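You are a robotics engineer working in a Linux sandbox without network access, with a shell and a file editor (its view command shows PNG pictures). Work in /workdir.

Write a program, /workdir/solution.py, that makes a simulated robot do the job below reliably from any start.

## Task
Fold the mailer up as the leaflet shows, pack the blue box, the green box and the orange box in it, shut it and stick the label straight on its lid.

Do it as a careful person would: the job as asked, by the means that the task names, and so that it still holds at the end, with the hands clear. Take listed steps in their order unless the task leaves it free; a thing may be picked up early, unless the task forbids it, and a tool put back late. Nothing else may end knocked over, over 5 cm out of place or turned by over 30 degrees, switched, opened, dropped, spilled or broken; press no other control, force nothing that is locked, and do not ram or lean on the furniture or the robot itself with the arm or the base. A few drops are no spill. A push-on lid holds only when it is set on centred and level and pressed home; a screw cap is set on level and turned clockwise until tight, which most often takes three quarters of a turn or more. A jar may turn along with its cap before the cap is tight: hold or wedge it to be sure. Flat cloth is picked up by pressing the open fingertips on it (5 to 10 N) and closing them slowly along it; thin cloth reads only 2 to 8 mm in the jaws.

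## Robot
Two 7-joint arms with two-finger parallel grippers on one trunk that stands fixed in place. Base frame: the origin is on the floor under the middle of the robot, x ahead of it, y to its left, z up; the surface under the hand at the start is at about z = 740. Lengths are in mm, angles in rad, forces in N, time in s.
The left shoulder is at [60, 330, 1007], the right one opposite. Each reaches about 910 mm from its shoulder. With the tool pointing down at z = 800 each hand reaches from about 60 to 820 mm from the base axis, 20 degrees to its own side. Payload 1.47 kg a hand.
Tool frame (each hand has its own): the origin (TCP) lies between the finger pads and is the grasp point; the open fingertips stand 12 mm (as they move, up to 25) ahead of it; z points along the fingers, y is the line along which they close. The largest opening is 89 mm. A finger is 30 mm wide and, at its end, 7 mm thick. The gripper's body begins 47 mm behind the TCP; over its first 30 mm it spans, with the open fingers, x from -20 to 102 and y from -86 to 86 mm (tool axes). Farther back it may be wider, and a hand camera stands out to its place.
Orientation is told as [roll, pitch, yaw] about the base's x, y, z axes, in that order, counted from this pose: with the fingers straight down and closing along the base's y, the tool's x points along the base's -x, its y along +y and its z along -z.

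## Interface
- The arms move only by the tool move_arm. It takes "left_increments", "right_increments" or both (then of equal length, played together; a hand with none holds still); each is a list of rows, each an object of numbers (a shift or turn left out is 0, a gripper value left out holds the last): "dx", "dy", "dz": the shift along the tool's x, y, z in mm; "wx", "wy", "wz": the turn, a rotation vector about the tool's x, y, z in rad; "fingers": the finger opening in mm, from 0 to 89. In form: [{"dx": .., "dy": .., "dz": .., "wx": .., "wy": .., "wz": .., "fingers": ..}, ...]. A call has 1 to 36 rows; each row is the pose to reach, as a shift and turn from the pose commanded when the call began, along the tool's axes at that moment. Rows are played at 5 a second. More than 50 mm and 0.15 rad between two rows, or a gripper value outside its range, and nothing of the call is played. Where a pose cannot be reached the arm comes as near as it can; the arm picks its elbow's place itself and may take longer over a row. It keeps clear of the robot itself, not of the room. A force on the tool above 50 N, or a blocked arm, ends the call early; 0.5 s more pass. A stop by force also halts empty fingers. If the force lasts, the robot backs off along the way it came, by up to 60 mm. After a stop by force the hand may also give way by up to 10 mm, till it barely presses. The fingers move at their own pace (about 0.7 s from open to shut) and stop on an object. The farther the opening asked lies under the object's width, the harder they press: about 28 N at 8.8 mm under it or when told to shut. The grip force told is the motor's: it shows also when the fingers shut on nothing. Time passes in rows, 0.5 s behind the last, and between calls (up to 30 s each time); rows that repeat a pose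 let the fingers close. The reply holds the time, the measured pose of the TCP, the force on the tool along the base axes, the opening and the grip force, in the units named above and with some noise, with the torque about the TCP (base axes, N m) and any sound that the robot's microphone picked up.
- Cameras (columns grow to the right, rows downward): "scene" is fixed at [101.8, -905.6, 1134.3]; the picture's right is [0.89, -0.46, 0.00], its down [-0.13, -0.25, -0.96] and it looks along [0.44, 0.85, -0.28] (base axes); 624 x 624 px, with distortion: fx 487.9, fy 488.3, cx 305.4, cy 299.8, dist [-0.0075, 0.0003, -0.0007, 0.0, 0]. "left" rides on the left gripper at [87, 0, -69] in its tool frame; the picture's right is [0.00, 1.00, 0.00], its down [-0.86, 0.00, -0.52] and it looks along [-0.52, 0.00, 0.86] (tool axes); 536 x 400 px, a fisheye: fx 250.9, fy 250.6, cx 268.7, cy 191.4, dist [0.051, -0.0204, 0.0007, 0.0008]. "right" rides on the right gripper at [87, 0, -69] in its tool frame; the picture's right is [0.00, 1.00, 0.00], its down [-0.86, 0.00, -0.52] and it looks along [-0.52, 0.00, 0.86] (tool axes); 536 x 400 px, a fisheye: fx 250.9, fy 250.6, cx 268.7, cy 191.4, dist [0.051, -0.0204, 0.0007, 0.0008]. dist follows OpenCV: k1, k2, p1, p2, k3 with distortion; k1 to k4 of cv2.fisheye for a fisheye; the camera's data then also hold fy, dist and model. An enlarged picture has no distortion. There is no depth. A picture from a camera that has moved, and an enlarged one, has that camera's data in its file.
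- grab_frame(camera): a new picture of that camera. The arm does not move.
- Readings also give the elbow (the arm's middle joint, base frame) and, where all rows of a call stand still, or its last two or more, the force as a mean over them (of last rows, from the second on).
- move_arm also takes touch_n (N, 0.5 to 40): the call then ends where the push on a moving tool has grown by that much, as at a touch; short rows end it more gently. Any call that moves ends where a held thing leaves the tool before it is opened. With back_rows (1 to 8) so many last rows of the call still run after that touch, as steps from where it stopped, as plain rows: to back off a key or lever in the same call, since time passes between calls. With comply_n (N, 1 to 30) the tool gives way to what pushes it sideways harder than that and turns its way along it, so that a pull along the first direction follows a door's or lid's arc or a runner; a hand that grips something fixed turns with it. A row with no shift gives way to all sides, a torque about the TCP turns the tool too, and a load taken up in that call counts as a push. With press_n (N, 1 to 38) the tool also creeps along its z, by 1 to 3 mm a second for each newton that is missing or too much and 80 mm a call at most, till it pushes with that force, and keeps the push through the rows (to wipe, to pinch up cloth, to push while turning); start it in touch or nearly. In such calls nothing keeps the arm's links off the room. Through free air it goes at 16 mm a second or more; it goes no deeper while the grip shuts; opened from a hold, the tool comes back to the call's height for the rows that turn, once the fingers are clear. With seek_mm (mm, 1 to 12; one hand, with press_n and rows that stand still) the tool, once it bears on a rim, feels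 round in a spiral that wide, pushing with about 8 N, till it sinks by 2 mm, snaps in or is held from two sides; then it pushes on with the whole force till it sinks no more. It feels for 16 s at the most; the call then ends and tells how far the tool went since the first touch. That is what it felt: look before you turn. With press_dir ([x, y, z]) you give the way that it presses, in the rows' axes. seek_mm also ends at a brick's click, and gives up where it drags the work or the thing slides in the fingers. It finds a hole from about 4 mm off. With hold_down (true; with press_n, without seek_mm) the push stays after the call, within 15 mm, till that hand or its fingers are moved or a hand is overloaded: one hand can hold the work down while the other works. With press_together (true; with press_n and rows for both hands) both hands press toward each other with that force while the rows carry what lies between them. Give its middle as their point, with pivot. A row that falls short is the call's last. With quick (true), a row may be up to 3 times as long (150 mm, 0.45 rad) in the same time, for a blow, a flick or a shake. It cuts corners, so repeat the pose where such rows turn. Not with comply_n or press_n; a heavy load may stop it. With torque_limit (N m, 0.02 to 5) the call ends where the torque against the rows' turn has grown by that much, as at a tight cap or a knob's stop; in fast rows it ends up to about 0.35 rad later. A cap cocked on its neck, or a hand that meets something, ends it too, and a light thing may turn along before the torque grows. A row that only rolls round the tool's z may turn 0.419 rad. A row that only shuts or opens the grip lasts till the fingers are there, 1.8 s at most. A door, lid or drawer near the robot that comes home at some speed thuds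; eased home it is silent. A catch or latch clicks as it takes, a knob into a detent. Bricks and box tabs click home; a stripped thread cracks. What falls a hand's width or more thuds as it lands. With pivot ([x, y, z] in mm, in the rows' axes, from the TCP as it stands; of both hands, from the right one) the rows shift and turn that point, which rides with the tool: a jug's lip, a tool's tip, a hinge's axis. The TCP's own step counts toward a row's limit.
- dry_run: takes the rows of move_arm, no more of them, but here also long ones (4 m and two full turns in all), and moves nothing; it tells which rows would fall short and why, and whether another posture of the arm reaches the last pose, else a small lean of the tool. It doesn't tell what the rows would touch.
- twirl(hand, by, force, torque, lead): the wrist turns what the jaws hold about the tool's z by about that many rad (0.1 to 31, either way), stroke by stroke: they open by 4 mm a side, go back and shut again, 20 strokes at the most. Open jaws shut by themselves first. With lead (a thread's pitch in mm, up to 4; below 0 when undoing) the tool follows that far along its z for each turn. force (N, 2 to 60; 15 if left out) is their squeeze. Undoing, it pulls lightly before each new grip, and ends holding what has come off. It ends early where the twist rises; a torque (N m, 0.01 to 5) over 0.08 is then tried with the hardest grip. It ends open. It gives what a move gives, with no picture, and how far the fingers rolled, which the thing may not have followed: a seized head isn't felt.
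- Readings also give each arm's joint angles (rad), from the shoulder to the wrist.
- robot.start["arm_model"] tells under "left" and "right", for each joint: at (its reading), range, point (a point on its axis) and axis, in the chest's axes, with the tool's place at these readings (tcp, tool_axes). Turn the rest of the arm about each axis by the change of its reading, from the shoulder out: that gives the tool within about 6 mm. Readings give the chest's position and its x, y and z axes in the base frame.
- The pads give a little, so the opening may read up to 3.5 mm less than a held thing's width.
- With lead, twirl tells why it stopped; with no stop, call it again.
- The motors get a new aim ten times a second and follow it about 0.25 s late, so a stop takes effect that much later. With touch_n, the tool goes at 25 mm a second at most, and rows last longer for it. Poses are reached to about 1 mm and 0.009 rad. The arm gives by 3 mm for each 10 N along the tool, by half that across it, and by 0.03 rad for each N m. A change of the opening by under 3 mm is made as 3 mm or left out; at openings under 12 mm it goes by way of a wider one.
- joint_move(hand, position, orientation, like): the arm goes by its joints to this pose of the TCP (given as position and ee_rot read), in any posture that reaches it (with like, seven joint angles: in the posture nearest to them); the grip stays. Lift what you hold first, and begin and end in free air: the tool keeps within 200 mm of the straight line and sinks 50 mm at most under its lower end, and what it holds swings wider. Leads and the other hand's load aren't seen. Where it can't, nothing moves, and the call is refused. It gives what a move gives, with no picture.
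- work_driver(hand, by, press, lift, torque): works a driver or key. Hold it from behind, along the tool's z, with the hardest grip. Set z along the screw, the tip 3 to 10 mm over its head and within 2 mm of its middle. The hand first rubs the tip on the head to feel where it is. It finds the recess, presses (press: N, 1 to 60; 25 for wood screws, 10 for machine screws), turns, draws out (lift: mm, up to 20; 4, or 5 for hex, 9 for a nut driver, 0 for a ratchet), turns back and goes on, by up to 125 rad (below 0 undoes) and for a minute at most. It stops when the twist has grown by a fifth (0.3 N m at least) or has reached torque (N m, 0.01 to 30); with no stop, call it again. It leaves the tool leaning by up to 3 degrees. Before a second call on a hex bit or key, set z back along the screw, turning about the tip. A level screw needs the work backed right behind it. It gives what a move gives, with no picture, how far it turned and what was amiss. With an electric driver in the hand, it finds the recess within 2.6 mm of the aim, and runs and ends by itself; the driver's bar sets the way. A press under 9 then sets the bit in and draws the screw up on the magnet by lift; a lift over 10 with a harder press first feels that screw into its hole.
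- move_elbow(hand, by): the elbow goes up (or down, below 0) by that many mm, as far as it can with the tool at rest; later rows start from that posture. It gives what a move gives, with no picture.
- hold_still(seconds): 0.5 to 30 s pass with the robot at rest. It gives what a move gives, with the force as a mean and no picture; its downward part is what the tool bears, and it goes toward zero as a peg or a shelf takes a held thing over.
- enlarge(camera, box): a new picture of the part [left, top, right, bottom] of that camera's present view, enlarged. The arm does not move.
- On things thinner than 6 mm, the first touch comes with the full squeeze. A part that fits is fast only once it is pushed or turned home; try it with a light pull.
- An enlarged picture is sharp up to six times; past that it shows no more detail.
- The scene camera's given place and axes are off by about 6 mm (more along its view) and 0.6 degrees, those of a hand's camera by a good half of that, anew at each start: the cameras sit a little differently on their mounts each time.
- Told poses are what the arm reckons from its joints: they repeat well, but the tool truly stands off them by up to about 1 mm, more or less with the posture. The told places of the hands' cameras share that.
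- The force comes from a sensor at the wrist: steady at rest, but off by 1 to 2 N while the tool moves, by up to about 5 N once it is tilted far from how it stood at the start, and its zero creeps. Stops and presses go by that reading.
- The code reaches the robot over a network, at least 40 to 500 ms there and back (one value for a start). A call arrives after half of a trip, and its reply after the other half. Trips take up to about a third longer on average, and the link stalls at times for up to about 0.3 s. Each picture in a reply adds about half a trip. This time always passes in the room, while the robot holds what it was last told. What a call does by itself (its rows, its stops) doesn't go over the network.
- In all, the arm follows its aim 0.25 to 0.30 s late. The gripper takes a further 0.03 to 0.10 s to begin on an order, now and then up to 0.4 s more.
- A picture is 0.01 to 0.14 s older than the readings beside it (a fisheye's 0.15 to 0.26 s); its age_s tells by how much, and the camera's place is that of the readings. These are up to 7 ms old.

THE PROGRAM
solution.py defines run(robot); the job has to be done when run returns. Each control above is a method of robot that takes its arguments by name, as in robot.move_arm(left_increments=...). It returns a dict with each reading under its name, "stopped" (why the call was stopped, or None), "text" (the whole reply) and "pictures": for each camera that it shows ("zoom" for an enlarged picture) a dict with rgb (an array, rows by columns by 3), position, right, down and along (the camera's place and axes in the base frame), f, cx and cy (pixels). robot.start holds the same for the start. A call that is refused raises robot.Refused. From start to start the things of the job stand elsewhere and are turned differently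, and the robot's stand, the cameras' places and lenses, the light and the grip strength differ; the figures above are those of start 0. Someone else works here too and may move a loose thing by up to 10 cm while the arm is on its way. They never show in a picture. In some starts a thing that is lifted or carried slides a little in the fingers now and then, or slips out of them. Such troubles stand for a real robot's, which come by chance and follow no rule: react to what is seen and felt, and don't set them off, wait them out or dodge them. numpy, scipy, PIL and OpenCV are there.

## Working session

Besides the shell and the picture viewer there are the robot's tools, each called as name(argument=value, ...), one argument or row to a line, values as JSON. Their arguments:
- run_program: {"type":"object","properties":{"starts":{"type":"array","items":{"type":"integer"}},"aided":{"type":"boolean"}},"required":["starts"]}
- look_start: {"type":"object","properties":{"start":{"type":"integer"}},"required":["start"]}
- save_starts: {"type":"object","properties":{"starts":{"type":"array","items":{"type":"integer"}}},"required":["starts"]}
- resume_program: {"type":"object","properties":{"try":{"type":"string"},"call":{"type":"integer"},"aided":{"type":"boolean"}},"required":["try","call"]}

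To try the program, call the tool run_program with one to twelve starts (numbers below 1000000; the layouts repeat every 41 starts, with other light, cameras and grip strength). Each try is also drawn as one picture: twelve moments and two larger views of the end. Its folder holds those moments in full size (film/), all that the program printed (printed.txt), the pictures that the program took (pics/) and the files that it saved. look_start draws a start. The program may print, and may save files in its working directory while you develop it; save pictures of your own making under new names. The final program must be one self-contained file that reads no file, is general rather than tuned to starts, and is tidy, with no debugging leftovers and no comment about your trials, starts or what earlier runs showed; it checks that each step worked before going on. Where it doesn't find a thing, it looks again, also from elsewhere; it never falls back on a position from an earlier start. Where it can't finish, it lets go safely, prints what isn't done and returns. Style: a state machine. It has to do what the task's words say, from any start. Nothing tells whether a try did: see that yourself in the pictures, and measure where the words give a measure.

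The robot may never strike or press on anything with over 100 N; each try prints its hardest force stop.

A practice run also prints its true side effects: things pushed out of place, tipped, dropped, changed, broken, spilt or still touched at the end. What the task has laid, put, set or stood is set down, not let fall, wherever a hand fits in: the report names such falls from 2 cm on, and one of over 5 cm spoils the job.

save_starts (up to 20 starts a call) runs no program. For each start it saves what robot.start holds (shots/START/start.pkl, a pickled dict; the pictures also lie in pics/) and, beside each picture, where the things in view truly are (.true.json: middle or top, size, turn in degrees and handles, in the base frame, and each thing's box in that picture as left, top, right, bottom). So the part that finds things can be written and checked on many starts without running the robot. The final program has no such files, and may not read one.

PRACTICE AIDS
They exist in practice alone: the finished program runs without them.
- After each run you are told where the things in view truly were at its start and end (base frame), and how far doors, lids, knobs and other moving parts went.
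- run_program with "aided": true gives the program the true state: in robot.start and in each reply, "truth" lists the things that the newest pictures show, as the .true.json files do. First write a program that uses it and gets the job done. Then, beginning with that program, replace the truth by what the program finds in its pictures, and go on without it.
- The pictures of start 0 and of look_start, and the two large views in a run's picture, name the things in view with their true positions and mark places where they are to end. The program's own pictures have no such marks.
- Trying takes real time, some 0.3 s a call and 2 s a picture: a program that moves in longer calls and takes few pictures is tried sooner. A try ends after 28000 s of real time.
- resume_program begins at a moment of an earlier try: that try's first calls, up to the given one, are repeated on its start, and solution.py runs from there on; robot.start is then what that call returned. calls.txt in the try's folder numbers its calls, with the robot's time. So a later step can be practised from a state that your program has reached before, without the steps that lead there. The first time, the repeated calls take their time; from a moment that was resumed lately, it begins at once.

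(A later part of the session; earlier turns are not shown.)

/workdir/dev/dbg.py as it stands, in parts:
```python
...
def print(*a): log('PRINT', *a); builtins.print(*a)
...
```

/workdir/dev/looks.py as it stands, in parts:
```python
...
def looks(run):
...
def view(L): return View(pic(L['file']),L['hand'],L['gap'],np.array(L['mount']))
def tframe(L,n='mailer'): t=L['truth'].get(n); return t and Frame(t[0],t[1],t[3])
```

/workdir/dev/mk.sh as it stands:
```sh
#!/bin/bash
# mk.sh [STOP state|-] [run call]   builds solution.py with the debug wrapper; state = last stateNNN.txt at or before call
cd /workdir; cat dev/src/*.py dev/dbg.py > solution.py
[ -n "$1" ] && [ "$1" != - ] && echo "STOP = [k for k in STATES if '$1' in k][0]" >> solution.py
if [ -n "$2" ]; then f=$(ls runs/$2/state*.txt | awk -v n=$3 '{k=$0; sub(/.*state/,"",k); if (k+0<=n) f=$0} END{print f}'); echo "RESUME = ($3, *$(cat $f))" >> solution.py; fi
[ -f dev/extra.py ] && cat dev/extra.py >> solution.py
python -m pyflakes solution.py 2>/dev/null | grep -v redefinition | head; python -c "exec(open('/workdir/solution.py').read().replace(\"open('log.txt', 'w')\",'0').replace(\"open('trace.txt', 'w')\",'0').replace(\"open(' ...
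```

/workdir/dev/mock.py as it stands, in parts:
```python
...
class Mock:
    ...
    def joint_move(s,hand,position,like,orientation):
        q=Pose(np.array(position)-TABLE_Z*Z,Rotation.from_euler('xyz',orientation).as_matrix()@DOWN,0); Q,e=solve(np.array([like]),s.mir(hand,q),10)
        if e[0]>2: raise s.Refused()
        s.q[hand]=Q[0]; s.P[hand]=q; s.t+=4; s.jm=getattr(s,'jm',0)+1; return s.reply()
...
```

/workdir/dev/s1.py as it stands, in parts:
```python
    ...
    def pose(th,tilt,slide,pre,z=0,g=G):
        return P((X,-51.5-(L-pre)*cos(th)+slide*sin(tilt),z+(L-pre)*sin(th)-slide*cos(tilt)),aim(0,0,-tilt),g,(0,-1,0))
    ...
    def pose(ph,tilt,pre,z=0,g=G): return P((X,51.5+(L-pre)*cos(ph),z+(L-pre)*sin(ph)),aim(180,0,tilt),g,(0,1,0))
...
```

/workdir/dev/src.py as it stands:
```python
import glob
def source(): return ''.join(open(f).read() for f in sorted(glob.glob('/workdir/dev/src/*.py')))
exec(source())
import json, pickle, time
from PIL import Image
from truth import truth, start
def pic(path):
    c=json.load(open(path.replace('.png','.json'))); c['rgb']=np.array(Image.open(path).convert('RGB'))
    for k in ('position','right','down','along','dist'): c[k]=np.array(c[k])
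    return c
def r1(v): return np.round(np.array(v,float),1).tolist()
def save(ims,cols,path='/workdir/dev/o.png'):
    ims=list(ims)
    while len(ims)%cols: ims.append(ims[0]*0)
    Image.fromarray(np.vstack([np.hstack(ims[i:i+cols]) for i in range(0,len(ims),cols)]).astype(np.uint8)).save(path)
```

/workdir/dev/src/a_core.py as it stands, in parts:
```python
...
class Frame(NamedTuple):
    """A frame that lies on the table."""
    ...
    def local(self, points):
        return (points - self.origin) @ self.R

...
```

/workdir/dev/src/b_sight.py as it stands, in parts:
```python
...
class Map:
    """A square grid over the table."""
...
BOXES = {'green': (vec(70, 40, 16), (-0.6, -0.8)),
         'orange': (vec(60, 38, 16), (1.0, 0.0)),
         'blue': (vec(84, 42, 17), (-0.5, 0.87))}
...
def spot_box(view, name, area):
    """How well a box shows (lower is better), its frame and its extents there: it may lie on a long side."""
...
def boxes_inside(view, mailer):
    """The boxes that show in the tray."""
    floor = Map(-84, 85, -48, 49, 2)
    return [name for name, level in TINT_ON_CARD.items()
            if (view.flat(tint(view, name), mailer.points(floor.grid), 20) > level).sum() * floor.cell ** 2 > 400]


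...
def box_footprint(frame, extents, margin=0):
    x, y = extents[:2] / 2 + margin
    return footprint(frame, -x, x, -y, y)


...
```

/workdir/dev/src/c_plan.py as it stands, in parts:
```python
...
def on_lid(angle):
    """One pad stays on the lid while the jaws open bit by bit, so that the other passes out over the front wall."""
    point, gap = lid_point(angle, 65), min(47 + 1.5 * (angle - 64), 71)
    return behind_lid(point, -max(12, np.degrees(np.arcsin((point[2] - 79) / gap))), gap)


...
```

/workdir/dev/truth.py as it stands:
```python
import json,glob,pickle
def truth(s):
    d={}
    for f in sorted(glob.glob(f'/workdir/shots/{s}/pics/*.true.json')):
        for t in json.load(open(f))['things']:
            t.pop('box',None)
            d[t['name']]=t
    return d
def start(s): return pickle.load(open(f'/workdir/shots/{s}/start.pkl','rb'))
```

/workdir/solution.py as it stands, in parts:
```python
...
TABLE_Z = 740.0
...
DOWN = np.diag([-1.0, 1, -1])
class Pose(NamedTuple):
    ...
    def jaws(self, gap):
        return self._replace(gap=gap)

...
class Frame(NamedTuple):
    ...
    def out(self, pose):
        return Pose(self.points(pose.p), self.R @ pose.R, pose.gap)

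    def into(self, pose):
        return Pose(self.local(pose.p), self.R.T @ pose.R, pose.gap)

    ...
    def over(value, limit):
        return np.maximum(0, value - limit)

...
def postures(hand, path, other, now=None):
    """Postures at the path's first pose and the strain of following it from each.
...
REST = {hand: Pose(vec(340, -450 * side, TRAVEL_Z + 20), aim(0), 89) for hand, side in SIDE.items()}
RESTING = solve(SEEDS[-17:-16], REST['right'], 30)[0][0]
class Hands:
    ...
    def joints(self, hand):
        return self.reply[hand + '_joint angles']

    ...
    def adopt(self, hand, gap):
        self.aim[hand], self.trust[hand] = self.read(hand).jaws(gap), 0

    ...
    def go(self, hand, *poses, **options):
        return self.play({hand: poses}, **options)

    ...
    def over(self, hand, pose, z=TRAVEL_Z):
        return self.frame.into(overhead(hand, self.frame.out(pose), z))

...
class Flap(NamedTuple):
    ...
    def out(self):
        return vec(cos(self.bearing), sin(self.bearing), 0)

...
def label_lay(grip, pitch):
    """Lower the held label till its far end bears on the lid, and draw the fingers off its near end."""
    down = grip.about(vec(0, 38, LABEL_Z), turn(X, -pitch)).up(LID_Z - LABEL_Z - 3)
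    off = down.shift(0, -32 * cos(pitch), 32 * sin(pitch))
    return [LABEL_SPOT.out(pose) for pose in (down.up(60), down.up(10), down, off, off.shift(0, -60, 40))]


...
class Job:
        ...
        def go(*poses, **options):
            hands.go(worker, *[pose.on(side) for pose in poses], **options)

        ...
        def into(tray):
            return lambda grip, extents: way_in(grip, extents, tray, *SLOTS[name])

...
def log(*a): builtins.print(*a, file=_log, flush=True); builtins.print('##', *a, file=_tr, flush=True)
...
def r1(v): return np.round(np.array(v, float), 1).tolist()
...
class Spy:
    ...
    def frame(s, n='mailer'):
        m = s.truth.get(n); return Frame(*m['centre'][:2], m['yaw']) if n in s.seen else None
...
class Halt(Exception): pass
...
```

```bash
cd /workdir && for d in runs/072_* runs/071_*; do echo "${d##*/} $(grep 'held right' $d/log.txt | sed 's/.*grip/grip/') | $(grep -E ' j (take_label|stick_label)' $d/trace.txt | grep 'r\*' | sed -E 's/.* j ([a-z_]+):.*(\[[^]]*\])$/\1 \2/' | tr '\n' ' ') refused $(awk '/^take the label/,0' $d/log.txt | grep -c REFUSED)"; done; cat dev/mock.py | head -80; cat runs/072_start1028/state673.txt | cut -c1-1200
```

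```text
072_start1025 grip [-0.9, 0.3, -0.0] [0, 1, 0] | take_label [-0.5, -0.3, -0.5, 2.5, 0.7, 2.1, -0.5]  refused 0
072_start1026 grip [-0.9, 0.5, -0.0] [1, 1, 0] | take_label [-0.2, 0.4, -0.9, 1.9, 0.9, 2.3, -0.6]  refused 0
072_start1027 grip [0.0, 1.0, -0.0] [-1, 0, 0] | take_label [0.8, -0.5, 0.1, 2.6, -1.2, 1.3, 0.4]  refused 0
072_start1028  | take_label [0.2, -0.7, -0.4, 2.7, 1.3, 0.4, -0.2]  refused 120
072_start1029 grip [0.4, 0.9, -0.0] [-1, 0, 0] | take_label [1.4, -0.3, -0.4, 2.4, -1.1, 1.9, 0.5]  refused 0
072_start1030 grip [0.0, 1.0, -0.0] [-1, 0, 0] | take_label [-1.3, -0.6, 0.3, 2.6, 1.3, 1.5, 2.7] stick_label [1.8, -0.3, -0.6, 2.4, -1.5, 1.2, 0.4]  refused 0
072_start1031 grip [0.7, 0.7, -0.0] [-1, 1, 0] | take_label [0.9, -0.5, 0.2, 2.6, -0.8, 2.0, 0.4]  refused 0
072_start1032 grip [0.0, 1.0, -0.0] [-1, 0, 0] | take_label [0.6, -0.6, 0.1, 2.7, -1.3, 0.9, 0.3]  refused 0
072_start1033 grip [-0.9, 0.5, -0.0] [1, 1, 0] | take_label [-0.1, 0.3, -0.9, 1.9, 1.1, 2.2, -0.5]  refused 0
072_start1034 grip [0.0, 1.0, -0.0] [-1, 0, 0] | take_label [0.4, -0.5, -0.3, 2.6, -1.6, 0.7, 0.3]  refused 0
072_start1035 grip [0.4, 0.9, -0.0] [-1, 0, 0] | take_label [1.0, -0.4, 0.0, 2.5, -1.0, 1.7, 0.5]  refused 0
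072_start1036 grip [-0.9, 0.5, -0.0] [1, 1, 0] | take_label [-0.1, -0.5, -0.9, 2.5, 0.9, 1.6, -0.2]  refused 0
071_start25 grip [0.4, 0.9, -0.0] [-1, 0, 0] | take_label [0.5, -0.7, 0.0, 2.7, -1.4, 0.9, 0.1]  refused 0
071_start32 grip [-0.9, 0.3, -0.0] [0, 1, 0] | take_label [-0.3, -0.4, -0.7, 2.6, 0.9, 1.8, -0.3]  refused 0
071_start33 grip [0.7, 0.7, -0.0] [-1, 1, 0] | take_label [1.0, -0.6, -0.0, 2.7, -0.9, 2.0, 0.4]  refused 0
071_start34 grip [0.7, 0.7, -0.0] [-1, 1, 0] | take_label [0.7, -0.5, 0.1, 2.6, -0.9, 1.9, 0.4]  refused 0
071_start35 grip [0.0, 1.0, -0.0] [1, 0, 0] | take_label [0.7, -0.7, -1.1, 2.4, 0.7, 0.4, 0.0]  refused 6
071_start36 grip [0.7, 0.7, -0.0] [-1, 1, 0] | take_label [0.5, -0.4, -0.1, 2.6, -1.3, 1.4, 0.2]  refused 0
071_start37 grip [0.0, 1.0, -0.0] [-1, 0, 0] | take_label [0.7, -0.5, -0.1, 2.6, -1.6, 0.6, 0.3]  refused 0
071_start38 grip [0.4, 0.9, -0.0] [-1, 0, 0] | take_label [0.8, -0.5, 0.1, 2.6, -1.0, 1.7, 0.4]  refused 0
071_start39 grip [-0.4, 0.9, -0.0] [1, 0, 0] | take_label [0.4, -0.9, -0.7, 2.8, 0.8, 0.6, 0.2]  refused 6
"""kinematic dry run of the whole job: python mock.py [-c] starts..."""
import sys, traceback
from src import *
import src as M, g2
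from multiprocessing import Pool
CHECK='-c' in sys.argv
class Mock:
    class Refused(Exception): pass
    def __init__(s,n):
        s.start=start(n); s.q={h:np.array(s.start[h+'_joint angles']) for h in OTHER}; s.g={h:89. for h in OTHER}; s.t=0; s.n=0; s.out=[]; s.job=None; s.seen=set()
        s.P={h:s.fk(h) for h in OTHER}
    def mir(s,h,q): return q if h=='right' else Pose(MIRROR@q.p,MIRROR@q.R@MIRROR,q.gap)
    def fk(s,h): p,R,_,_=chain(s.q[h][None]); return s.mir(h,Pose(p[0],R[0],0))
    def reply(s,text=''):
        r={'text':text,'stopped':None}; s.n+=1
        for h in OTHER:
            q=s.P[h]; r.update({h+'_position':q.p+TABLE_Z*Z,h+'_ee_rot':Rotation.from_matrix(q.R@DOWN).as_euler('xyz'),h+'_finger_gap':max(s.g[h],.5),h+'_finger_force':20,h+'_contact_force':np.zeros(3),h+'_joint angles':s.q[h].tolist()})
        return r
    def where(s): return ([fr.name+':%d'%fr.lineno for fr in traceback.extract_stack() if fr.name in dir(Job) and fr.name not in('go','take','release','look','view','retire','locate')] or ['?'])[-1]
    def say(s,key,*a):
        if key not in s.seen: s.seen.add(key); s.out.append(' '.join(map(str,(*key,*a))))
    def move_arm(s,**o):
        base=dict(s.P); rows={h:o[h+'_increments'] for h in OTHER if h+'_increments' in o}; n=len(next(iter(rows.values()))); assert 1<=n<=36
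        for i in range(n):
            for h,v in rows.items():
                r=v[i]; b=base[h]; q=Pose(b.p+b.R@vec(r['dx'],r['dy'],r['dz']),b.R@Rotation.from_rotvec([r['wx'],r['wy'],r['wz']]).as_matrix(),r['fingers'])
                assert between(s.P[h],q,50,0.15)==1
                Q,e=solve(s.q[h][None],s.mir(h,q),5); s.q[h]=Q[0]; s.P[h]=q; s.g[h]=r['fingers']
                if e[0]>3: s.say((s.where(),h,'short'),round(e[0]),np.round(Q[0],1))
            a,b=balls(s.q['right'][None])[0],balls(s.q['left'][None])[0]@MIRROR; D=np.linalg.norm(a[:,None]-b,axis=-1)-RADII[:,None]-RADII
            if D[:14].min()<10 or D[:,:14].min()<10: s.say((s.where(),'arms'),round(D.min()))
            if CHECK and (i%2 or i==n-1):
                PP={h:s.P[h]._replace(gap=s.g[h]) for h in OTHER}
                if np.linalg.norm(PP['left'].p-PP['right'].p)<330 and g2.apart(*PP.values())<15: s.say((s.where(),'hands'),g2.apart(*PP.values()))
                for h in rows:
                    if PP[h].p[2]<300 and s.job.mailer:
                        for c in g2.chk(s.job.mailer.into(PP[h]),s.job.angles,lim=3):
                            if (c[:2] not in('f+','f-') or '-f' in sys.argv) and not s.where().startswith(('pinch','roll','fold_wing','shut','seat')): s.say((s.where(),h[0],c.split()[0]))
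        if '-v' in sys.argv and s.where().startswith('carry'): print(s.where(),list(rows),r1(s.q['left']),flush=True)
        s.t+=n*.2+.7; return s.reply()
    def joint_move(s,hand,position,like,orientation):
        q=Pose(np.array(position)-TABLE_Z*Z,Rotation.from_euler('xyz',orientation).as_matrix()@DOWN,0); Q,e=solve(np.array([like]),s.mir(hand,q),10)
        if e[0]>2: raise s.Refused()
        s.q[hand]=Q[0]; s.P[hand]=q; s.t+=4; s.jm=getattr(s,'jm',0)+1; return s.reply()
class V: card=np.zeros((4,4)); project=staticmethod(lambda p:p[...,:2])
def one(n):
    t=truth(n); F=lambda k:Frame(*t[k]['centre'][:2],t[k]['yaw']); r=Mock(n); r.start=r.reply(); job=r.job=Job(r); H=job.hands
    def survey(j):
        j.mailer=F('mailer'); j.label=F('label'); j.boxes={b:[F(b+' box'),BOXES[b][0]] for b in BOXES}
        j.room=distances(ROOM.paint([footprint(j.label,-38,38,-38,115)])|(ROOM.grid[...,0]<180)|(ROOM.grid[...,0]>880)|(ROOM.grid[...,1]>560)); j.goal=work_place(j.room)
    def measure(*a,**o): H.frame=job.mailer; return True
    STATES['survey the table']=(survey,); job.view=lambda h:V; job.measure=measure; job.find_box=job.find_label=lambda *a:True; P=[]; M.boxes_inside=lambda *a:[b for b in SLOTS if 'back' in job.angles and abs(job.mailer.local(job.boxes[b][0].origin)[0])<60 and job.mailer.x>440]
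    def pinch(h,a,b,w): H.grip(h,0); H.clicks+=1; H.reply[h+'_finger_gap']=r.g[h]=a+.1
    job.verify=lambda h,c,*a:job.angles.update(c); job.held_label=lambda g:(job.look('left',H.read('right').p+vec(30,0,-10),110,75,260),r.out.append('%s'%(r1([g.R[0,2],g.R[0,0]]))),g)[2]; STATES.pop('inspect the label',0); job.pinch=pinch; H.press=lambda h,p,f:H.go(h,p); H.feel=lambda h,p:H.go(h,p)*0; H.force=lambda h:vec(0,0,25*(r.where().startswith('seat')))
    g=H.grip; H.grip=lambda h,x:g(h,x)+(6 if r.where().startswith('carry') else 0)
    if '-v' in sys.argv:
        e=H.effort; H.effort=lambda h,p,*a:(lambda x:(print(r.where(),h,round(x[0],1),r1(x[1]),flush=True) if r.where().startswith('easiest') else 0,x)[1])(e(h,p,*a))
    M.print=lambda *a:r.out.append(' '.join(a)); t0=time.time()
    try: run=M.work(job,'survey the table')
    except Exception: r.out.append(traceback.format_exc()[-700:])
    return '%d t%.0f n%d jm%d cpu%.0f  '%(n,r.t,r.n,r.jm,time.time()-t0)+'; '.join(r.out)
if __name__=='__main__':
    S=[int(a) for a in sys.argv[1:] if a[0]!='-'] or range(40)
    with Pool(2) as p:
        for x in p.imap(one,S): print(x,flush=True)
('stick the label on', {'mounts': {'right': [1.4650201576388955, -3.0394888079698767, -3.2297061525683772, -0.001705018640267046, 0.00039605052167871927, 0.005058200890839], 'left': [6.9349867536161645, 3.6189255179043296, -6.786293611885089, -0.0013054225322682539, 0.0005732339900526343, -0.005686865906148562]}, 'mailer': [461.1024874887933, 32.47746161444063, -90.41905119289332], 'label': [567.7474517505723, -364.82816967203587, -67.58018501403717], 'goal': [403.0, 95.0, -90.0], 'angles': {'front': 89.0, 'tuck': 88.0, 'right back ear': 90.0, 'left back ear': 90.0, 'right front ear': 90.0, 'left front ear': 90.0, 'back': 90.0, 'lid': 91.0,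 'right outer': 90.0, 'right top': 90.0, 'right inner': 90.0, 'left outer': 90.0, 'left top': 90.0, 'left inner': 90.0, 'right wing': 93.0, 'left wing': 93.0}, 'boxes': {'green': ([461.82107515652234, 77.21316353926444, 179.8535821383286], [70.0, 40.0, 16.0]), 'orange': ([461.75892939270136, 30.24333271137166, -180.08889029186153], [60.0, 38.0, 16.0]), 'blue': ([461.59827363745774, -14.808418771516546, 179.89583715726894], [84.0, 42.0, 17.0])}, 'hold': [0, [[0.0, -51.25365517640263, 60.00000000000001], [[1.0, -1.2246467991473532e-16, 0.0], [-2.71
```

```bash
cd /workdir && cat > dev/extra.py <<'EOF'

def EXPERIMENT(job):
    H = job.hands; swing, grip, pitch = job.label_hold
    lay = label_lay(grip, pitch)
    def show_choices(tag):
        path = [H.frame.out(q) for q in (H.over('right', lay[0]), *lay)]
        Q, cost = postures('right', path, H.joints('left'), H.joints('right'))
        log(tag, 'now', r1(H.joints('right')), 'led', r1(Q[0]), r1(cost[0]))
        seen = []
        for i in 1 + np.argsort(cost[1:]):
            if all(abs(Q[i] - s).max() > 0.3 for s in seen) and cost[i] < 40:
                seen.append(Q[i]); log('   ', r1(Q[i]), r1(cost[i]))
        log('   first six', [r1(q) for q in Q[1 + np.argsort(cost[1:])[:6]]][:6])
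        return path, seen
    path, seen = show_choices('start')
    def jm(pose, like=None):
        try:
            o = {} if like is None else dict(like=like.tolist())
            H.reply = job.robot.joint_move(hand='right', position=(pose.p + TABLE_Z * Z).tolist(), orientation=Rotation.from_matrix(pose.R @ DOWN).as_euler('xyz').tolist(), **o)
            H.adopt('right', 0); log('   ok ->', r1(H.joints('right'))); return True
        except job.robot.Refused as e:
            return False
    H.go('right', H.frame.into(REST['right']).jaws(0))
    log('rest by rows', r1(H.joints('right')), r1(RESTING))
    jm(REST['right'], RESTING)
    path, seen = show_choices('rest')
    for like in [*seen[:8], None]:
        log('try', like is not None and r1(like))
        if jm(path[0], like):
            try: H.go('right', *lay[:2]); log('   down', r1(H.joints('right')))
            except Trouble as t: log('   ', t, r1(H.joints('right')))
            H.go('right', H.frame.into(path[0]))
            if not jm(REST['right'], RESTING): H.go('right', H.frame.into(REST['right']).jaws(0)); jm(REST['right'], RESTING)
    raise Halt()
EOF
dev/mk.sh - 072_start1028 679; tail -42 solution.py | head -3 | cut -c1-200
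```

```text
def find_box(job, name, views, *a):
    ok = _find(job, name, views, *a); s = job.robot; t = s.frame(name + ' box'); f = job.boxes.get(name, [None])[0]
    e = ok and t and r1([*t.local(f.origin)[:2], (f.yaw - t.yaw + 90) % 180 - 90])
```

resume_program(
  try="072_start1028",
  call=679,
  aided=true,
)

```text
start 1028: the program ran to its end; ended at 1441 s after 20 calls; force stops 1, the hardest at 50 N; side effects: sp label is still touched; picture: runs/073_start1028/film.png
truly, at the start (base frame, mm): mailer middle [378.0, -86.0, 741.0], turned -112.0 degrees; blue box middle [590.0, 234.0, 748.0], turned -171.0 degrees; mailer inside top [382.0, -88.0, 743.0], turned -112.0 degrees; green box middle [375.0, 220.0, 748.0], turned -152.0 degrees; orange box middle [395.0, 314.0, 748.0], turned 23.0 degrees; label middle [566.0, -366.0, 800.0], turned -68.0 degrees; mailer right lid wing middle [497.0, -250.0, 741.0], turned to 0.0 degrees (shut 90.0, open 0.0); mailer tuck flap middle [614.0, -181.0, 741.0], turned to -0.0 degrees (shut 90.0, open 0.0); mailer lid middle [538.0, -150.0, 741.0], turned to -0.0 degrees (shut 90.0, open 0.0); label feeder middle [611.0, -347.0, 775.0], turned -68.0 degrees; mailer right back ear middle [415.0, -223.0, 741.0], turned to 0.0 degrees (shut 90.0, open 0.0); mailer back wall middle [459.0, -119.0, 741.0], turned to -0.0 degrees (shut 90.0, open 0.0); mailer left lid wing middle [578.0, -50.0, 741.0], turned to 0.0 degrees (shut 90.0, open 0.0); mailer left back ear middle [500.0, -13.0, 741.0], turned to 0.0 degrees (shut 90.0, open 0.0); mailer right outer wall middle [330.0, -206.0, 741.0], turned to -0.0 degrees (shut 90.0, open 0.0); mailer right wall top middle [316.0, -242.0, 741.0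], turned to -0.0 degrees (shut 90.0, open 0.0)
truly, at the end (base frame, mm): mailer middle [457.0, 32.0, 741.0], turned -90.0 degrees; blue box middle [458.0, -19.0, 751.0], turned 1.0 degrees; mailer inside top [461.0, 32.0, 743.0], turned -90.0 degrees; green box middle [458.0, 82.0, 751.0], turned 0.0 degrees; orange box middle [460.0, 31.0, 751.0], turned 0.0 degrees; label middle [342.0, -449.0, 1027.0], turned -180.0 degrees; label feeder middle [611.0, -347.0, 775.0], turned -68.0 degrees; mailer left wall top middle [457.0, 122.0, 813.0], turned to 86.8 degrees (shut 90.0, open 0.0)
truly, parts that move: mailer right lid wing turns from 90 (shut) to 0 (open) degrees: 0 at the start, 0 to 168.4 on the way, 95.3 at the end; mailer tuck flap turns from 90 (shut) to 0 (open) degrees: -0 at the start, -35.7 to 115 on the way, 88.1 at the end; mailer lid turns from 90 (shut) to 0 (open) degrees: -0 at the start, -4.3 to 91.5 on the way, 91.5 at the end; mailer right back ear turns from 90 (shut) to 0 (open) degrees: 0 at the start, 0 to 168.9 on the way, 89.5 at the end; mailer back wall turns from 90 (shut) to 0 (open) degrees: -0 at the start, -0.1 to 91.1 on the way, 91.1 at the end; mailer left lid wing turns from 90 (shut) to 0 (open) degrees: 0 at the start, 0 to 169 on the way, 95.9 at the end; mailer left back ear turns from 90 (shut) to 0 (open) degrees: 0 at the start, 0 to 165.7 on the way, 89.5 at the end; mailer right outer wall turns from 90 (shut) to 0 (open) degrees: -0 at the start, -0 to 90.4 on the way, 89.6 at the end
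```

```bash
cd /workdir && cut -c1-330 runs/073_start1028/log.txt; grep -h "" runs/073_start1028/trace.txt | grep -o "joint_move.*" | head -3; grep -n "found no way" -r runs/073_start1028/* | head -3 | cut -c1-400
```

```text
start now [0.3, -0.6, -0.5, 2.7, 1.3, 0.3, -0.2] led [-0.8, -0.8, 1.5, 1.9, 3.0, -0.6, -0.3] 11.1
    [1.9, -0.3, -0.7, 2.4, -1.5, 1.2, -2.7] 0.5
    [1.0, -0.3, 0.1, 2.4, -1.4, 0.9, -2.8] 0.8
    [2.3, 1.1, -1.9, 1.9, -2.6, -0.6, -1.0] 1.2
    [-1.1, 0.4, 2.3, 2.4, -1.6, 1.2, -2.7] 1.2
    [0.1, -0.4, 0.9, 2.4, -1.1, 0.6, -2.9] 2.0
    [0.9, 0.2, 0.4, 2.1, 1.7, -1.2, 0.6] 2.1
    [1.3, 0.2, 0.0, 2.0, 1.8, -1.1, 0.6] 2.1
    [1.5, 0.2, -0.3, 2.0, 1.8, -1.1, 0.6] 2.2
    [1.9, 0.3, -0.6, 2.0, 1.9, -1.0, 0.5] 2.3
    [-0.8, -1.2, 1.2, 1.9, -2.4, -0.7, -1.2] 3.0
    [2.6, 1.4, -1.8, 2.4, 1.0, 0.5, 1.9] 3.1
    [-0.4, -1.1, 1.3, 2.5, 0.4, 0.3, 2.3] 3.1
    [2.7, 1.1, -1.9, 2.5, 0.3, 0.3, 2.4] 3.6
    [-1.3, -0.2, 2.6, 2.0, 1.9, -1.0, 0.5] 3.8
    [-0.9, -0.5, 2.0, 2.0, 2.2, -0.8, 0.4] 4.1
    [-0.8, -0.7, 1.7, 1.9, 2.5, -0.6, 0.0] 4.5
    [0.4, 0.3, 1.0, 2.1, 1.6, -1.3, 0.6] 4.6
    [-0.2, -0.6, 1.1, 2.4, -0.8, 0.4, -3.0] 4.8
    [2.4, 1.0, -1.7, 1.9, -3.0, -0.6, -0.6] 5.5
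    [-1.6, -0.2, 2.9, 2.0, 1.8, -1.1, 0.6] 6.4
    [-0.8, -1.0, 1.4, 1.9, -3.0, -0.6, -0.6] 6.4
    [2.9, 0.6, -2.1, 2.4, -0.8, 0.4, -3.0] 7.8
    [-1.9, 0.3, 3.0, 2.4, -1.4, 1.0, -2.7] 8.6
    [2.9, 0.8, -2.0, 2.5, -0.6, 0.4, 3.0] 15.2
    [-0.3, -0.8, 1.1, 2.5, -0.6, 0.4, 3.0] 15.4
    [0.2, 0.7, 1.4, 2.0, 1.4, -1.6, 0.6] 16.7
    [2.3, -0.5, -1.0, 2.4, -1.6, 1.4, -2.7] 22.7
   first six [[1.9, -0.3, -0.7, 2.4, -1.5, 1.2, -2.7], [1.9, -0.3, -0.7, 2.4, -1.5, 1.2, -2.7], [1.0, -0.3, 0.1, 2.4, -1.4, 0.9, -2.8], [0.9, -0.3, 0.2, 2.4, -1.4, 0.9, -2.8], [0.8, -0.3, 0.2, 2.4, -1.3, 0.9, -2.8], [2.3, 1.1, -1.9, 1.9, -2.6, -0.6, -1.0]]
rest by rows [-1.1, -0.7, 0.5, 2.2, 0.3, 1.6, 2.4] [1.2, -1.2, -0.7, 2.2, -0.8, 2.0, -2.6]
   ok -> [1.1, -1.2, -0.7, 2.2, -0.8, 1.9, -2.6]
rest now [1.1, -1.2, -0.7, 2.2, -0.8, 1.9, -2.6] led [1.8, -0.3, -0.6, 2.4, -1.5, 1.1, -2.7] 1.6
    [1.9, -0.3, -0.7, 2.4, -1.5, 1.2, -2.7] 0.5
    [1.0, -0.3, 0.1, 2.4, -1.4, 0.9, -2.8] 0.8
    [2.3, 1.1, -1.9, 1.9, -2.6, -0.6, -1.0] 1.2
    [-1.1, 0.4, 2.3, 2.4, -1.6, 1.2, -2.7] 1.2
    [0.1, -0.4, 0.9, 2.4, -1.1, 0.6, -2.9] 2.0
    [0.9, 0.2, 0.4, 2.1, 1.7, -1.2, 0.6] 2.1
    [1.3, 0.2, 0.0, 2.0, 1.8, -1.1, 0.6] 2.1
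    [1.5, 0.2, -0.3, 2.0, 1.8, -1.1, 0.6] 2.2
    [1.9, 0.3, -0.6, 2.0, 1.9, -1.0, 0.5] 2.3
    [-0.8, -1.2, 1.2, 1.9, -2.4, -0.7, -1.2] 3.0
    [2.6, 1.4, -1.8, 2.4, 1.0, 0.5, 1.9] 3.1
    [-0.4, -1.1, 1.3, 2.5, 0.4, 0.3, 2.3] 3.1
    [2.7, 1.1, -1.9, 2.5, 0.3, 0.3, 2.4] 3.6
    [-1.3, -0.2, 2.6, 2.0, 1.9, -1.0, 0.5] 3.8
    [-0.9, -0.5, 2.0, 2.0, 2.2, -0.8, 0.4] 4.1
    [-0.8, -0.7, 1.7, 1.9, 2.5, -0.6, 0.0] 4.5
    [0.4, 0.3, 1.0, 2.1, 1.6, -1.3, 0.6] 4.6
    [-0.2, -0.6, 1.1, 2.4, -0.8, 0.4, -3.0] 4.8
    [2.4, 1.0, -1.7, 1.9, -3.0, -0.6, -0.6] 5.5
    [-1.6, -0.2, 2.9, 2.0, 1.8, -1.1, 0.6] 6.4
    [-0.8, -1.0, 1.4, 1.9, -3.0, -0.6, -0.6] 6.4
    [2.9, 0.6, -2.1, 2.4, -0.8, 0.4, -3.0] 7.8
    [-1.9, 0.3, 3.0, 2.4, -1.4, 1.0, -2.7] 8.6
    [2.9, 0.8, -2.0, 2.5, -0.6, 0.4, 3.0] 15.2
    [-0.3, -0.8, 1.1, 2.5, -0.6, 0.4, 3.0] 15.4
    [0.2, 0.7, 1.4, 2.0, 1.4, -1.6, 0.6] 16.7
    [2.3, -0.5, -1.0, 2.4, -1.6, 1.4, -2.7] 22.7
   first six [[1.9, -0.3, -0.7, 2.4, -1.5, 1.2, -2.7], [1.9, -0.3, -0.7, 2.4, -1.5, 1.2, -2.7], [1.0, -0.3, 0.1, 2.4, -1.4, 0.9, -2.8], [0.9, -0.3, 0.2, 2.4, -1.4, 0.9, -2.8], [0.8, -0.3, 0.2, 2.4, -1.3, 0.9, -2.8], [2.3, 1.1, -1.9, 1.9, -2.6, -0.6, -1.0]]
try [1.9, -0.3, -0.7, 2.4, -1.5, 1.2, -2.7]
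   ok -> [1.8, -0.3, -0.6, 2.4, -1.5, 1.2, -2.7]
   down [1.8, 0.3, -0.7, 2.4, -1.7, 0.8, -2.1]
   ok -> [1.2, -1.2, -0.8, 2.2, -0.8, 2.0, -2.6]
try [1.0, -0.3, 0.1, 2.4, -1.4, 0.9, -2.8]
   ok -> [0.9, -0.3, 0.1, 2.4, -1.4, 0.9, -2.8]
   down [0.9, 0.2, 0.2, 2.4, -1.8, 1.0, -2.1]
   ok -> [1.2, -1.2, -0.7, 2.2, -0.8, 1.9, -2.6]
try [2.3, 1.1, -1.9, 1.9, -2.6, -0.6, -1.0]
  REFUSED #689 joint_move it found no way there; nothing moved
try [-1.1, 0.4, 2.3, 2.4, -1.6, 1.2, -2.7]
  REFUSED #689 joint_move it found no way there; nothing moved
try [0.1, -0.4, 0.9, 2.4, -1.1, 0.6, -2.9]
  REFUSED #689 joint_move it found no way there; nothing moved
try [0.9, 0.2, 0.4, 2.1, 1.7, -1.2, 0.6]
  REFUSED #689 joint_move it found no way there; nothing moved
try [1.3, 0.2, 0.0, 2.0, 1.8, -1.1, 0.6]
  REFUSED #689 joint_move it found no way there; nothing moved
try [1.5, 0.2, -0.3, 2.0, 1.8, -1.1, 0.6]
  REFUSED #689 joint_move it found no way there; nothing moved
try False
   ok -> [1.6, -0.3, -0.4, 2.4, -1.5, 1.1, -2.7]
   down [1.6, 0.2, -0.5, 2.4, -1.7, 0.9, -2.1]
   ok -> [1.1, -1.2, -0.7, 2.2, -0.8, 1.9, -2.6]
END t1441 #693 {'blue': [51, 1, 11, 91], 'green': [-50, 1, 11, 90], 'orange': [1, 3, 11, 90], 'label': [481, -115, 287, -90]}
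joint_move it found no way there; nothing moved
joint_move it found no way there; nothing moved
joint_move it found no way there; nothing moved
runs/073_start1028/log.txt:70:  REFUSED #689 joint_move it found no way there; nothing moved
runs/073_start1028/log.txt:72:  REFUSED #689 joint_move it found no way there; nothing moved
runs/073_start1028/log.txt:74:  REFUSED #689 joint_move it found no way there; nothing moved
```

```bash
cd /workdir && rm dev/extra.py && cat dev/looks.py && cat dev/src.py && cat dev/ed.py
```

```text
from src import *
import glob
def looks(run):
    d='/workdir/runs/'+run; P=[]
    for f in sorted(glob.glob(d+'/pics/*.png')):
        if f.endswith(('left.png','right.png')): P.append((np.array(json.load(open(f[:-4]+'.json'))['position'])-TABLE_Z*Z,f))
    out=[]; last=-1
    for l in open(d+'/looks.jsonl'):
        L=json.loads(l); c=[i for i,(p,f) in enumerate(P) if i>last and np.linalg.norm(p-L['place'])<0.02] or [i for i,(p,f) in enumerate(P) if np.linalg.norm(p-L['place'])<0.3]
        if not c: continue
        last=c[0]; L['file']=P[last][1]; out.append(L)
    return out
def view(L): return View(pic(L['file']),L['hand'],L['gap'],np.array(L['mount']))
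def tframe(L,n='mailer'): t=L['truth'].get(n); return t and Frame(t[0],t[1],t[3])
import glob
def source(): return ''.join(open(f).read() for f in sorted(glob.glob('/workdir/dev/src/*.py')))
exec(source())
import json, pickle, time
from PIL import Image
from truth import truth, start
def pic(path):
    c=json.load(open(path.replace('.png','.json'))); c['rgb']=np.array(Image.open(path).convert('RGB'))
    for k in ('position','right','down','along','dist'): c[k]=np.array(c[k])
    return c
def r1(v): return np.round(np.array(v,float),1).tolist()
def save(ims,cols,path='/workdir/dev/o.png'):
    ims=list(ims)
    while len(ims)%cols: ims.append(ims[0]*0)
    Image.fromarray(np.vstack([np.hstack(ims[i:i+cols]) for i in range(0,len(ims),cols)]).astype(np.uint8)).save(path)
def sub(path, old, new):
    s=open(path).read(); assert s.count(old)==1, (path, old[:60], s.count(old)); open(path,'w').write(s.replace(old,new))
def between(path, a, b, new):
    s=open(path).read(); i=s.index(a); j=s.index(b,i); open(path,'w').write(s[:i]+new+s[j:])
A,B,C,D=['/workdir/dev/src/'+f for f in ('a_core.py','b_sight.py','c_plan.py','d_job.py')]
```

```bash
cd /workdir/dev && cat > u1.py <<'EOF'
from looks import *
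from multiprocessing import Pool
def one(run):
    out=[]
    for L in looks(run):
        if 'pack' in L['by'] and L['by'][-2:]==['look','view'] and L['by'][-3]=='pack':
            v=view(L); m=Frame(*L['guess']); t=tframe(L)
            s=''
            for name in boxes_inside(v,m):
                x,y,_=m
                e,f,ext=spot_box(v,name,Map(x-70,x+70,y-110,y+110,1.5))
                tb=tframe(L,name+' box')
                if f is None: s+=' %s none'%name[0]; continue
                seen=m.local(box_footprint(f,ext))[:,1].min(); true=t.local(box_footprint(tb,BOXES[name][0]))[:,1].min() if t and tb else np.nan
                s+=' %s e%.1f %.0f/%.0f'%(name[0],e,seen,true)
            if s: out.append(s)
    return run+' '+' |'.join(out)
if __name__=='__main__':
    runs=[d.split('/')[-1] for r in sys.argv[1:] for d in sorted(glob.glob('/workdir/runs/%s_*'%r))]
    with Pool(2) as p:
        for x in p.imap(one,runs): print(x,flush=True)
EOF
sed -i '1a import sys' u1.py; OMP_NUM_THREADS=1 python u1.py 072 071
```

```text
072_start1025  b e0.6 -40/-41 | g e0.7 -34/-34 b e0.5 -40/-41 | g e0.7 -34/-34 o e0.9 -28/-29 b e0.5 -40/-41
072_start1026  b e0.8 -42/-42 | g e0.7 -33/-34 b e0.7 -42/-42 | g e0.9 -33/-34 o e1.1 -29/-30 b e0.9 -41/-42
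072_start1027  b e0.5 -40/-40 | g e0.7 -34/-34 b e0.6 -40/-40 | g e0.9 -34/-35 o e0.9 -30/-30 b e0.5 -40/-40
072_start1028  b e0.6 -40/-40 | g e0.7 -34/-34 b e0.8 -40/-40 | g e0.8 -34/-34 o e1.1 -26/-26 b e0.6 -40/-41
072_start1029  b e0.9 -48/-48 | b e0.7 -47/-48 | g e0.8 -31/-32 b e0.9 -47/-48 | g e0.8 -31/-32 o e0.9 -25/-27 b e0.9 -47/-49
072_start1030  b e0.6 -42/-43 | g e0.7 -34/-35 b e0.8 -42/-43 | g e0.9 -34/-35 o e1.0 -29/-31 b e0.7 -42/-42
072_start1031  b e0.7 -41/-41 | g e0.9 -34/-34 b e0.8 -41/-42 | g e1.1 -34/-35 o e1.2 -28/-29 b e0.9 -41/-41
072_start1032  b e0.4 -39/-41 | b e0.7 -39/-41 | g e0.8 -33/-35 b e0.5 -39/-41 | g e0.6 -34/-35 o e1.0 -28/-30 b e0.4 -39/-41
072_start1033  b e0.6 -38/-38 | g e0.7 -33/-33 b e0.7 -38/-38 | g e0.9 -33/-34 o e0.9 -28/-29 b e0.5 -37/-38
072_start1034  b e0.7 -41/-42 | g e0.8 -32/-33 b e0.6 -41/-42 | g e0.9 -32/-34 o e1.0 -27/-28 b e0.8 -41/-42
072_start1035  b e0.7 -40/-40 | g e0.7 -32/-33 b e0.7 -40/-40 | g e0.8 -33/-33 o e0.9 -30/-30 b e0.6 -39/-39
072_start1036  b e0.6 -38/-39 | g e0.5 -33/-34 b e0.6 -38/-39 | g e0.6 -33/-34 o e0.9 -29/-30 b e0.7 -38/-38
071_start25  b e0.9 -37/-37 | g e0.4 -35/-36 b e0.6 -36/-37 | g e0.7 -34/-34 b e0.6 -36/-37 | g e1.1 -33/-34 o e1.0 -27/-28 b e0.7 -36/-37
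071_start32  b e0.7 -42/-43 | g e0.7 -34/-35 b e0.7 -41/-43 | g e0.7 -34/-35 b e0.6 -42/-43 | g e0.7 -34/-35 o e1.1 -29/-29 b e0.7 -42/-42
071_start33  b e0.5 -41/-42 | g e0.6 -33/-35 b e0.5 -41/-42 | g e0.7 -33/-34 b e0.5 -41/-41 | g e0.8 -33/-35 o e1.0 -28/-29 b e0.6 -41/-42
071_start34  b e0.6 -41/-42 | g e0.7 -33/-33 b e0.7 -42/-42 | g e0.8 -34/-34 b e0.6 -41/-42 | g e0.8 -35/-35 o e1.0 -29/-29 b e0.6 -41/-42
071_start35  b e0.7 -40/-40 | g e0.5 -33/-33 b e0.7 -41/-40 | g e0.7 -34/-33 b e0.6 -40/-40 | g e1.0 -33/-35 o e1.2 -27/-29 b e0.6 -40/-41
071_start36  b e0.7 -42/-42 | g e0.9 -32/-34 b e0.7 -42/-42 | g e0.8 -33/-34 b e0.6 -41/-42 | g e1.4 -33/-34 o e1.0 -29/-29 b e0.6 -41/-43
071_start37  b e0.7 -38/-39 | g e0.8 -32/-34 b e0.9 -38/-39 | g e0.7 -33/-34 b e0.6 -38/-39 | g e0.7 -33/-34 o e0.9 -30/-30 b e0.7 -38/-39
071_start38  b e0.7 -39/-39 | g e0.5 -34/-34 b e0.5 -39/-39 | g e0.8 -32/-33 b e0.6 -38/-39 | g e0.7 -33/-33 o e1.0 -28/-28 b e0.7 -37/-37
071_start39  b e0.7 -40/-42 | g e0.6 -34/-36 b e0.6 -40/-42 | g e0.7 -34/-35 b e0.7 -41/-41 | g e0.8 -33/-35 o e0.9 -30/-31 b e0.7 -40/-41
```

```bash
cd /workdir && for d in runs/072_* runs/071_* runs/070_*; do grep -E " m shut:.* l\* " $d/trace.txt | tail -2 | head -1 | awk '{print $6,$7,$8,$9,$10,$11,$12}'; done | paste - - - ; cd dev; python - <<'EOF'
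from src import *
print(on_lid(92))
EOF
```

```text
p[1.2, -52.4, 80.8] F[0, -1, 3] g72.0/1	p[0.1, -51.3, 80.3] F[-1, 0, 5] g71.8/2	p[-0.2, -51.4, 80.9] F[0, 1, 5] g71.7/1
p[0.2, -51.0, 80.8] F[0, -1, 5] g71.9/2	p[0.1, -45.7, 86.6] F[-4, 5, 17] g75.6/9	p[0.4, -51.6, 80.1] F[-1, 1, 5] g72.1/2
p[0.2, -50.9, 80.7] F[-1, -1, 5] g71.6/1	p[0.5, -50.7, 80.3] F[-1, 0, 4] g71.5/1	p[0.5, -51.3, 80.1] F[-1, -1, 3] g72.6/1
p[-0.2, -52.1, 80.2] F[0, -1, 4] g72.5/1	p[0.4, -52.1, 80.1] F[-2, -2, 4] g72.1/1	p[-0.6, -51.9, 80.2] F[-2, -1, 3] g72.1/2
p[0.3, -50.7, 80.5] F[-2, 0, 5] g71.8/2	p[0.7, -51.3, 80.5] F[-1, -1, 5] g71.6/1	p[0.2, -51.6, 80.9] F[-1, 0, 4] g70.7/1
p[0.2, -51.5, 80.6] F[-2, -1, 5] g72.2/2	p[1.8, -51.9, 80.5] F[-1, 0, 4] g71.7/2	p[0.3, -52.3, 80.1] F[-2, -1, 4] g71.3/2
p[-0.0, -51.0, 80.0] F[-1, 0, 4] g72.4/1	p[0.2, -52.2, 80.4] F[0, -1, 7] g72.0/1	p[0.7, -52.3, 80.8] F[0, -2, 4] g71.8/1
p[0.1, -51.4, 80.6] F[-1, 1, 6] g71.3/2	p[0.1, -50.4, 80.0] F[0, -1, 4] g72.7/2	p[0.3, -51.7, 80.5] F[-2, 0, 4] g71.9/1
p[0.2, -51.6, 80.4] F[-2, -1, 6] g72.9/3	p[0.8, -51.8, 80.5] F[0, -1, 5] g71.7/2	p[-0.3, -51.4, 80.0] F[-1, -1, 4] g72.3/2
Pose(p=array([-4.34749614e-15, -5.20233558e+01,  8.20631912e+01]), R=array([[ 1.00000000e+00, -1.22464680e-16,  0.00000000e+00],
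       [-1.19788533e-16, -9.78147601e-01,  2.07911691e-01],
       [-2.54618387e-17, -2.07911691e-01, -9.78147601e-01]]), gap=71)
```

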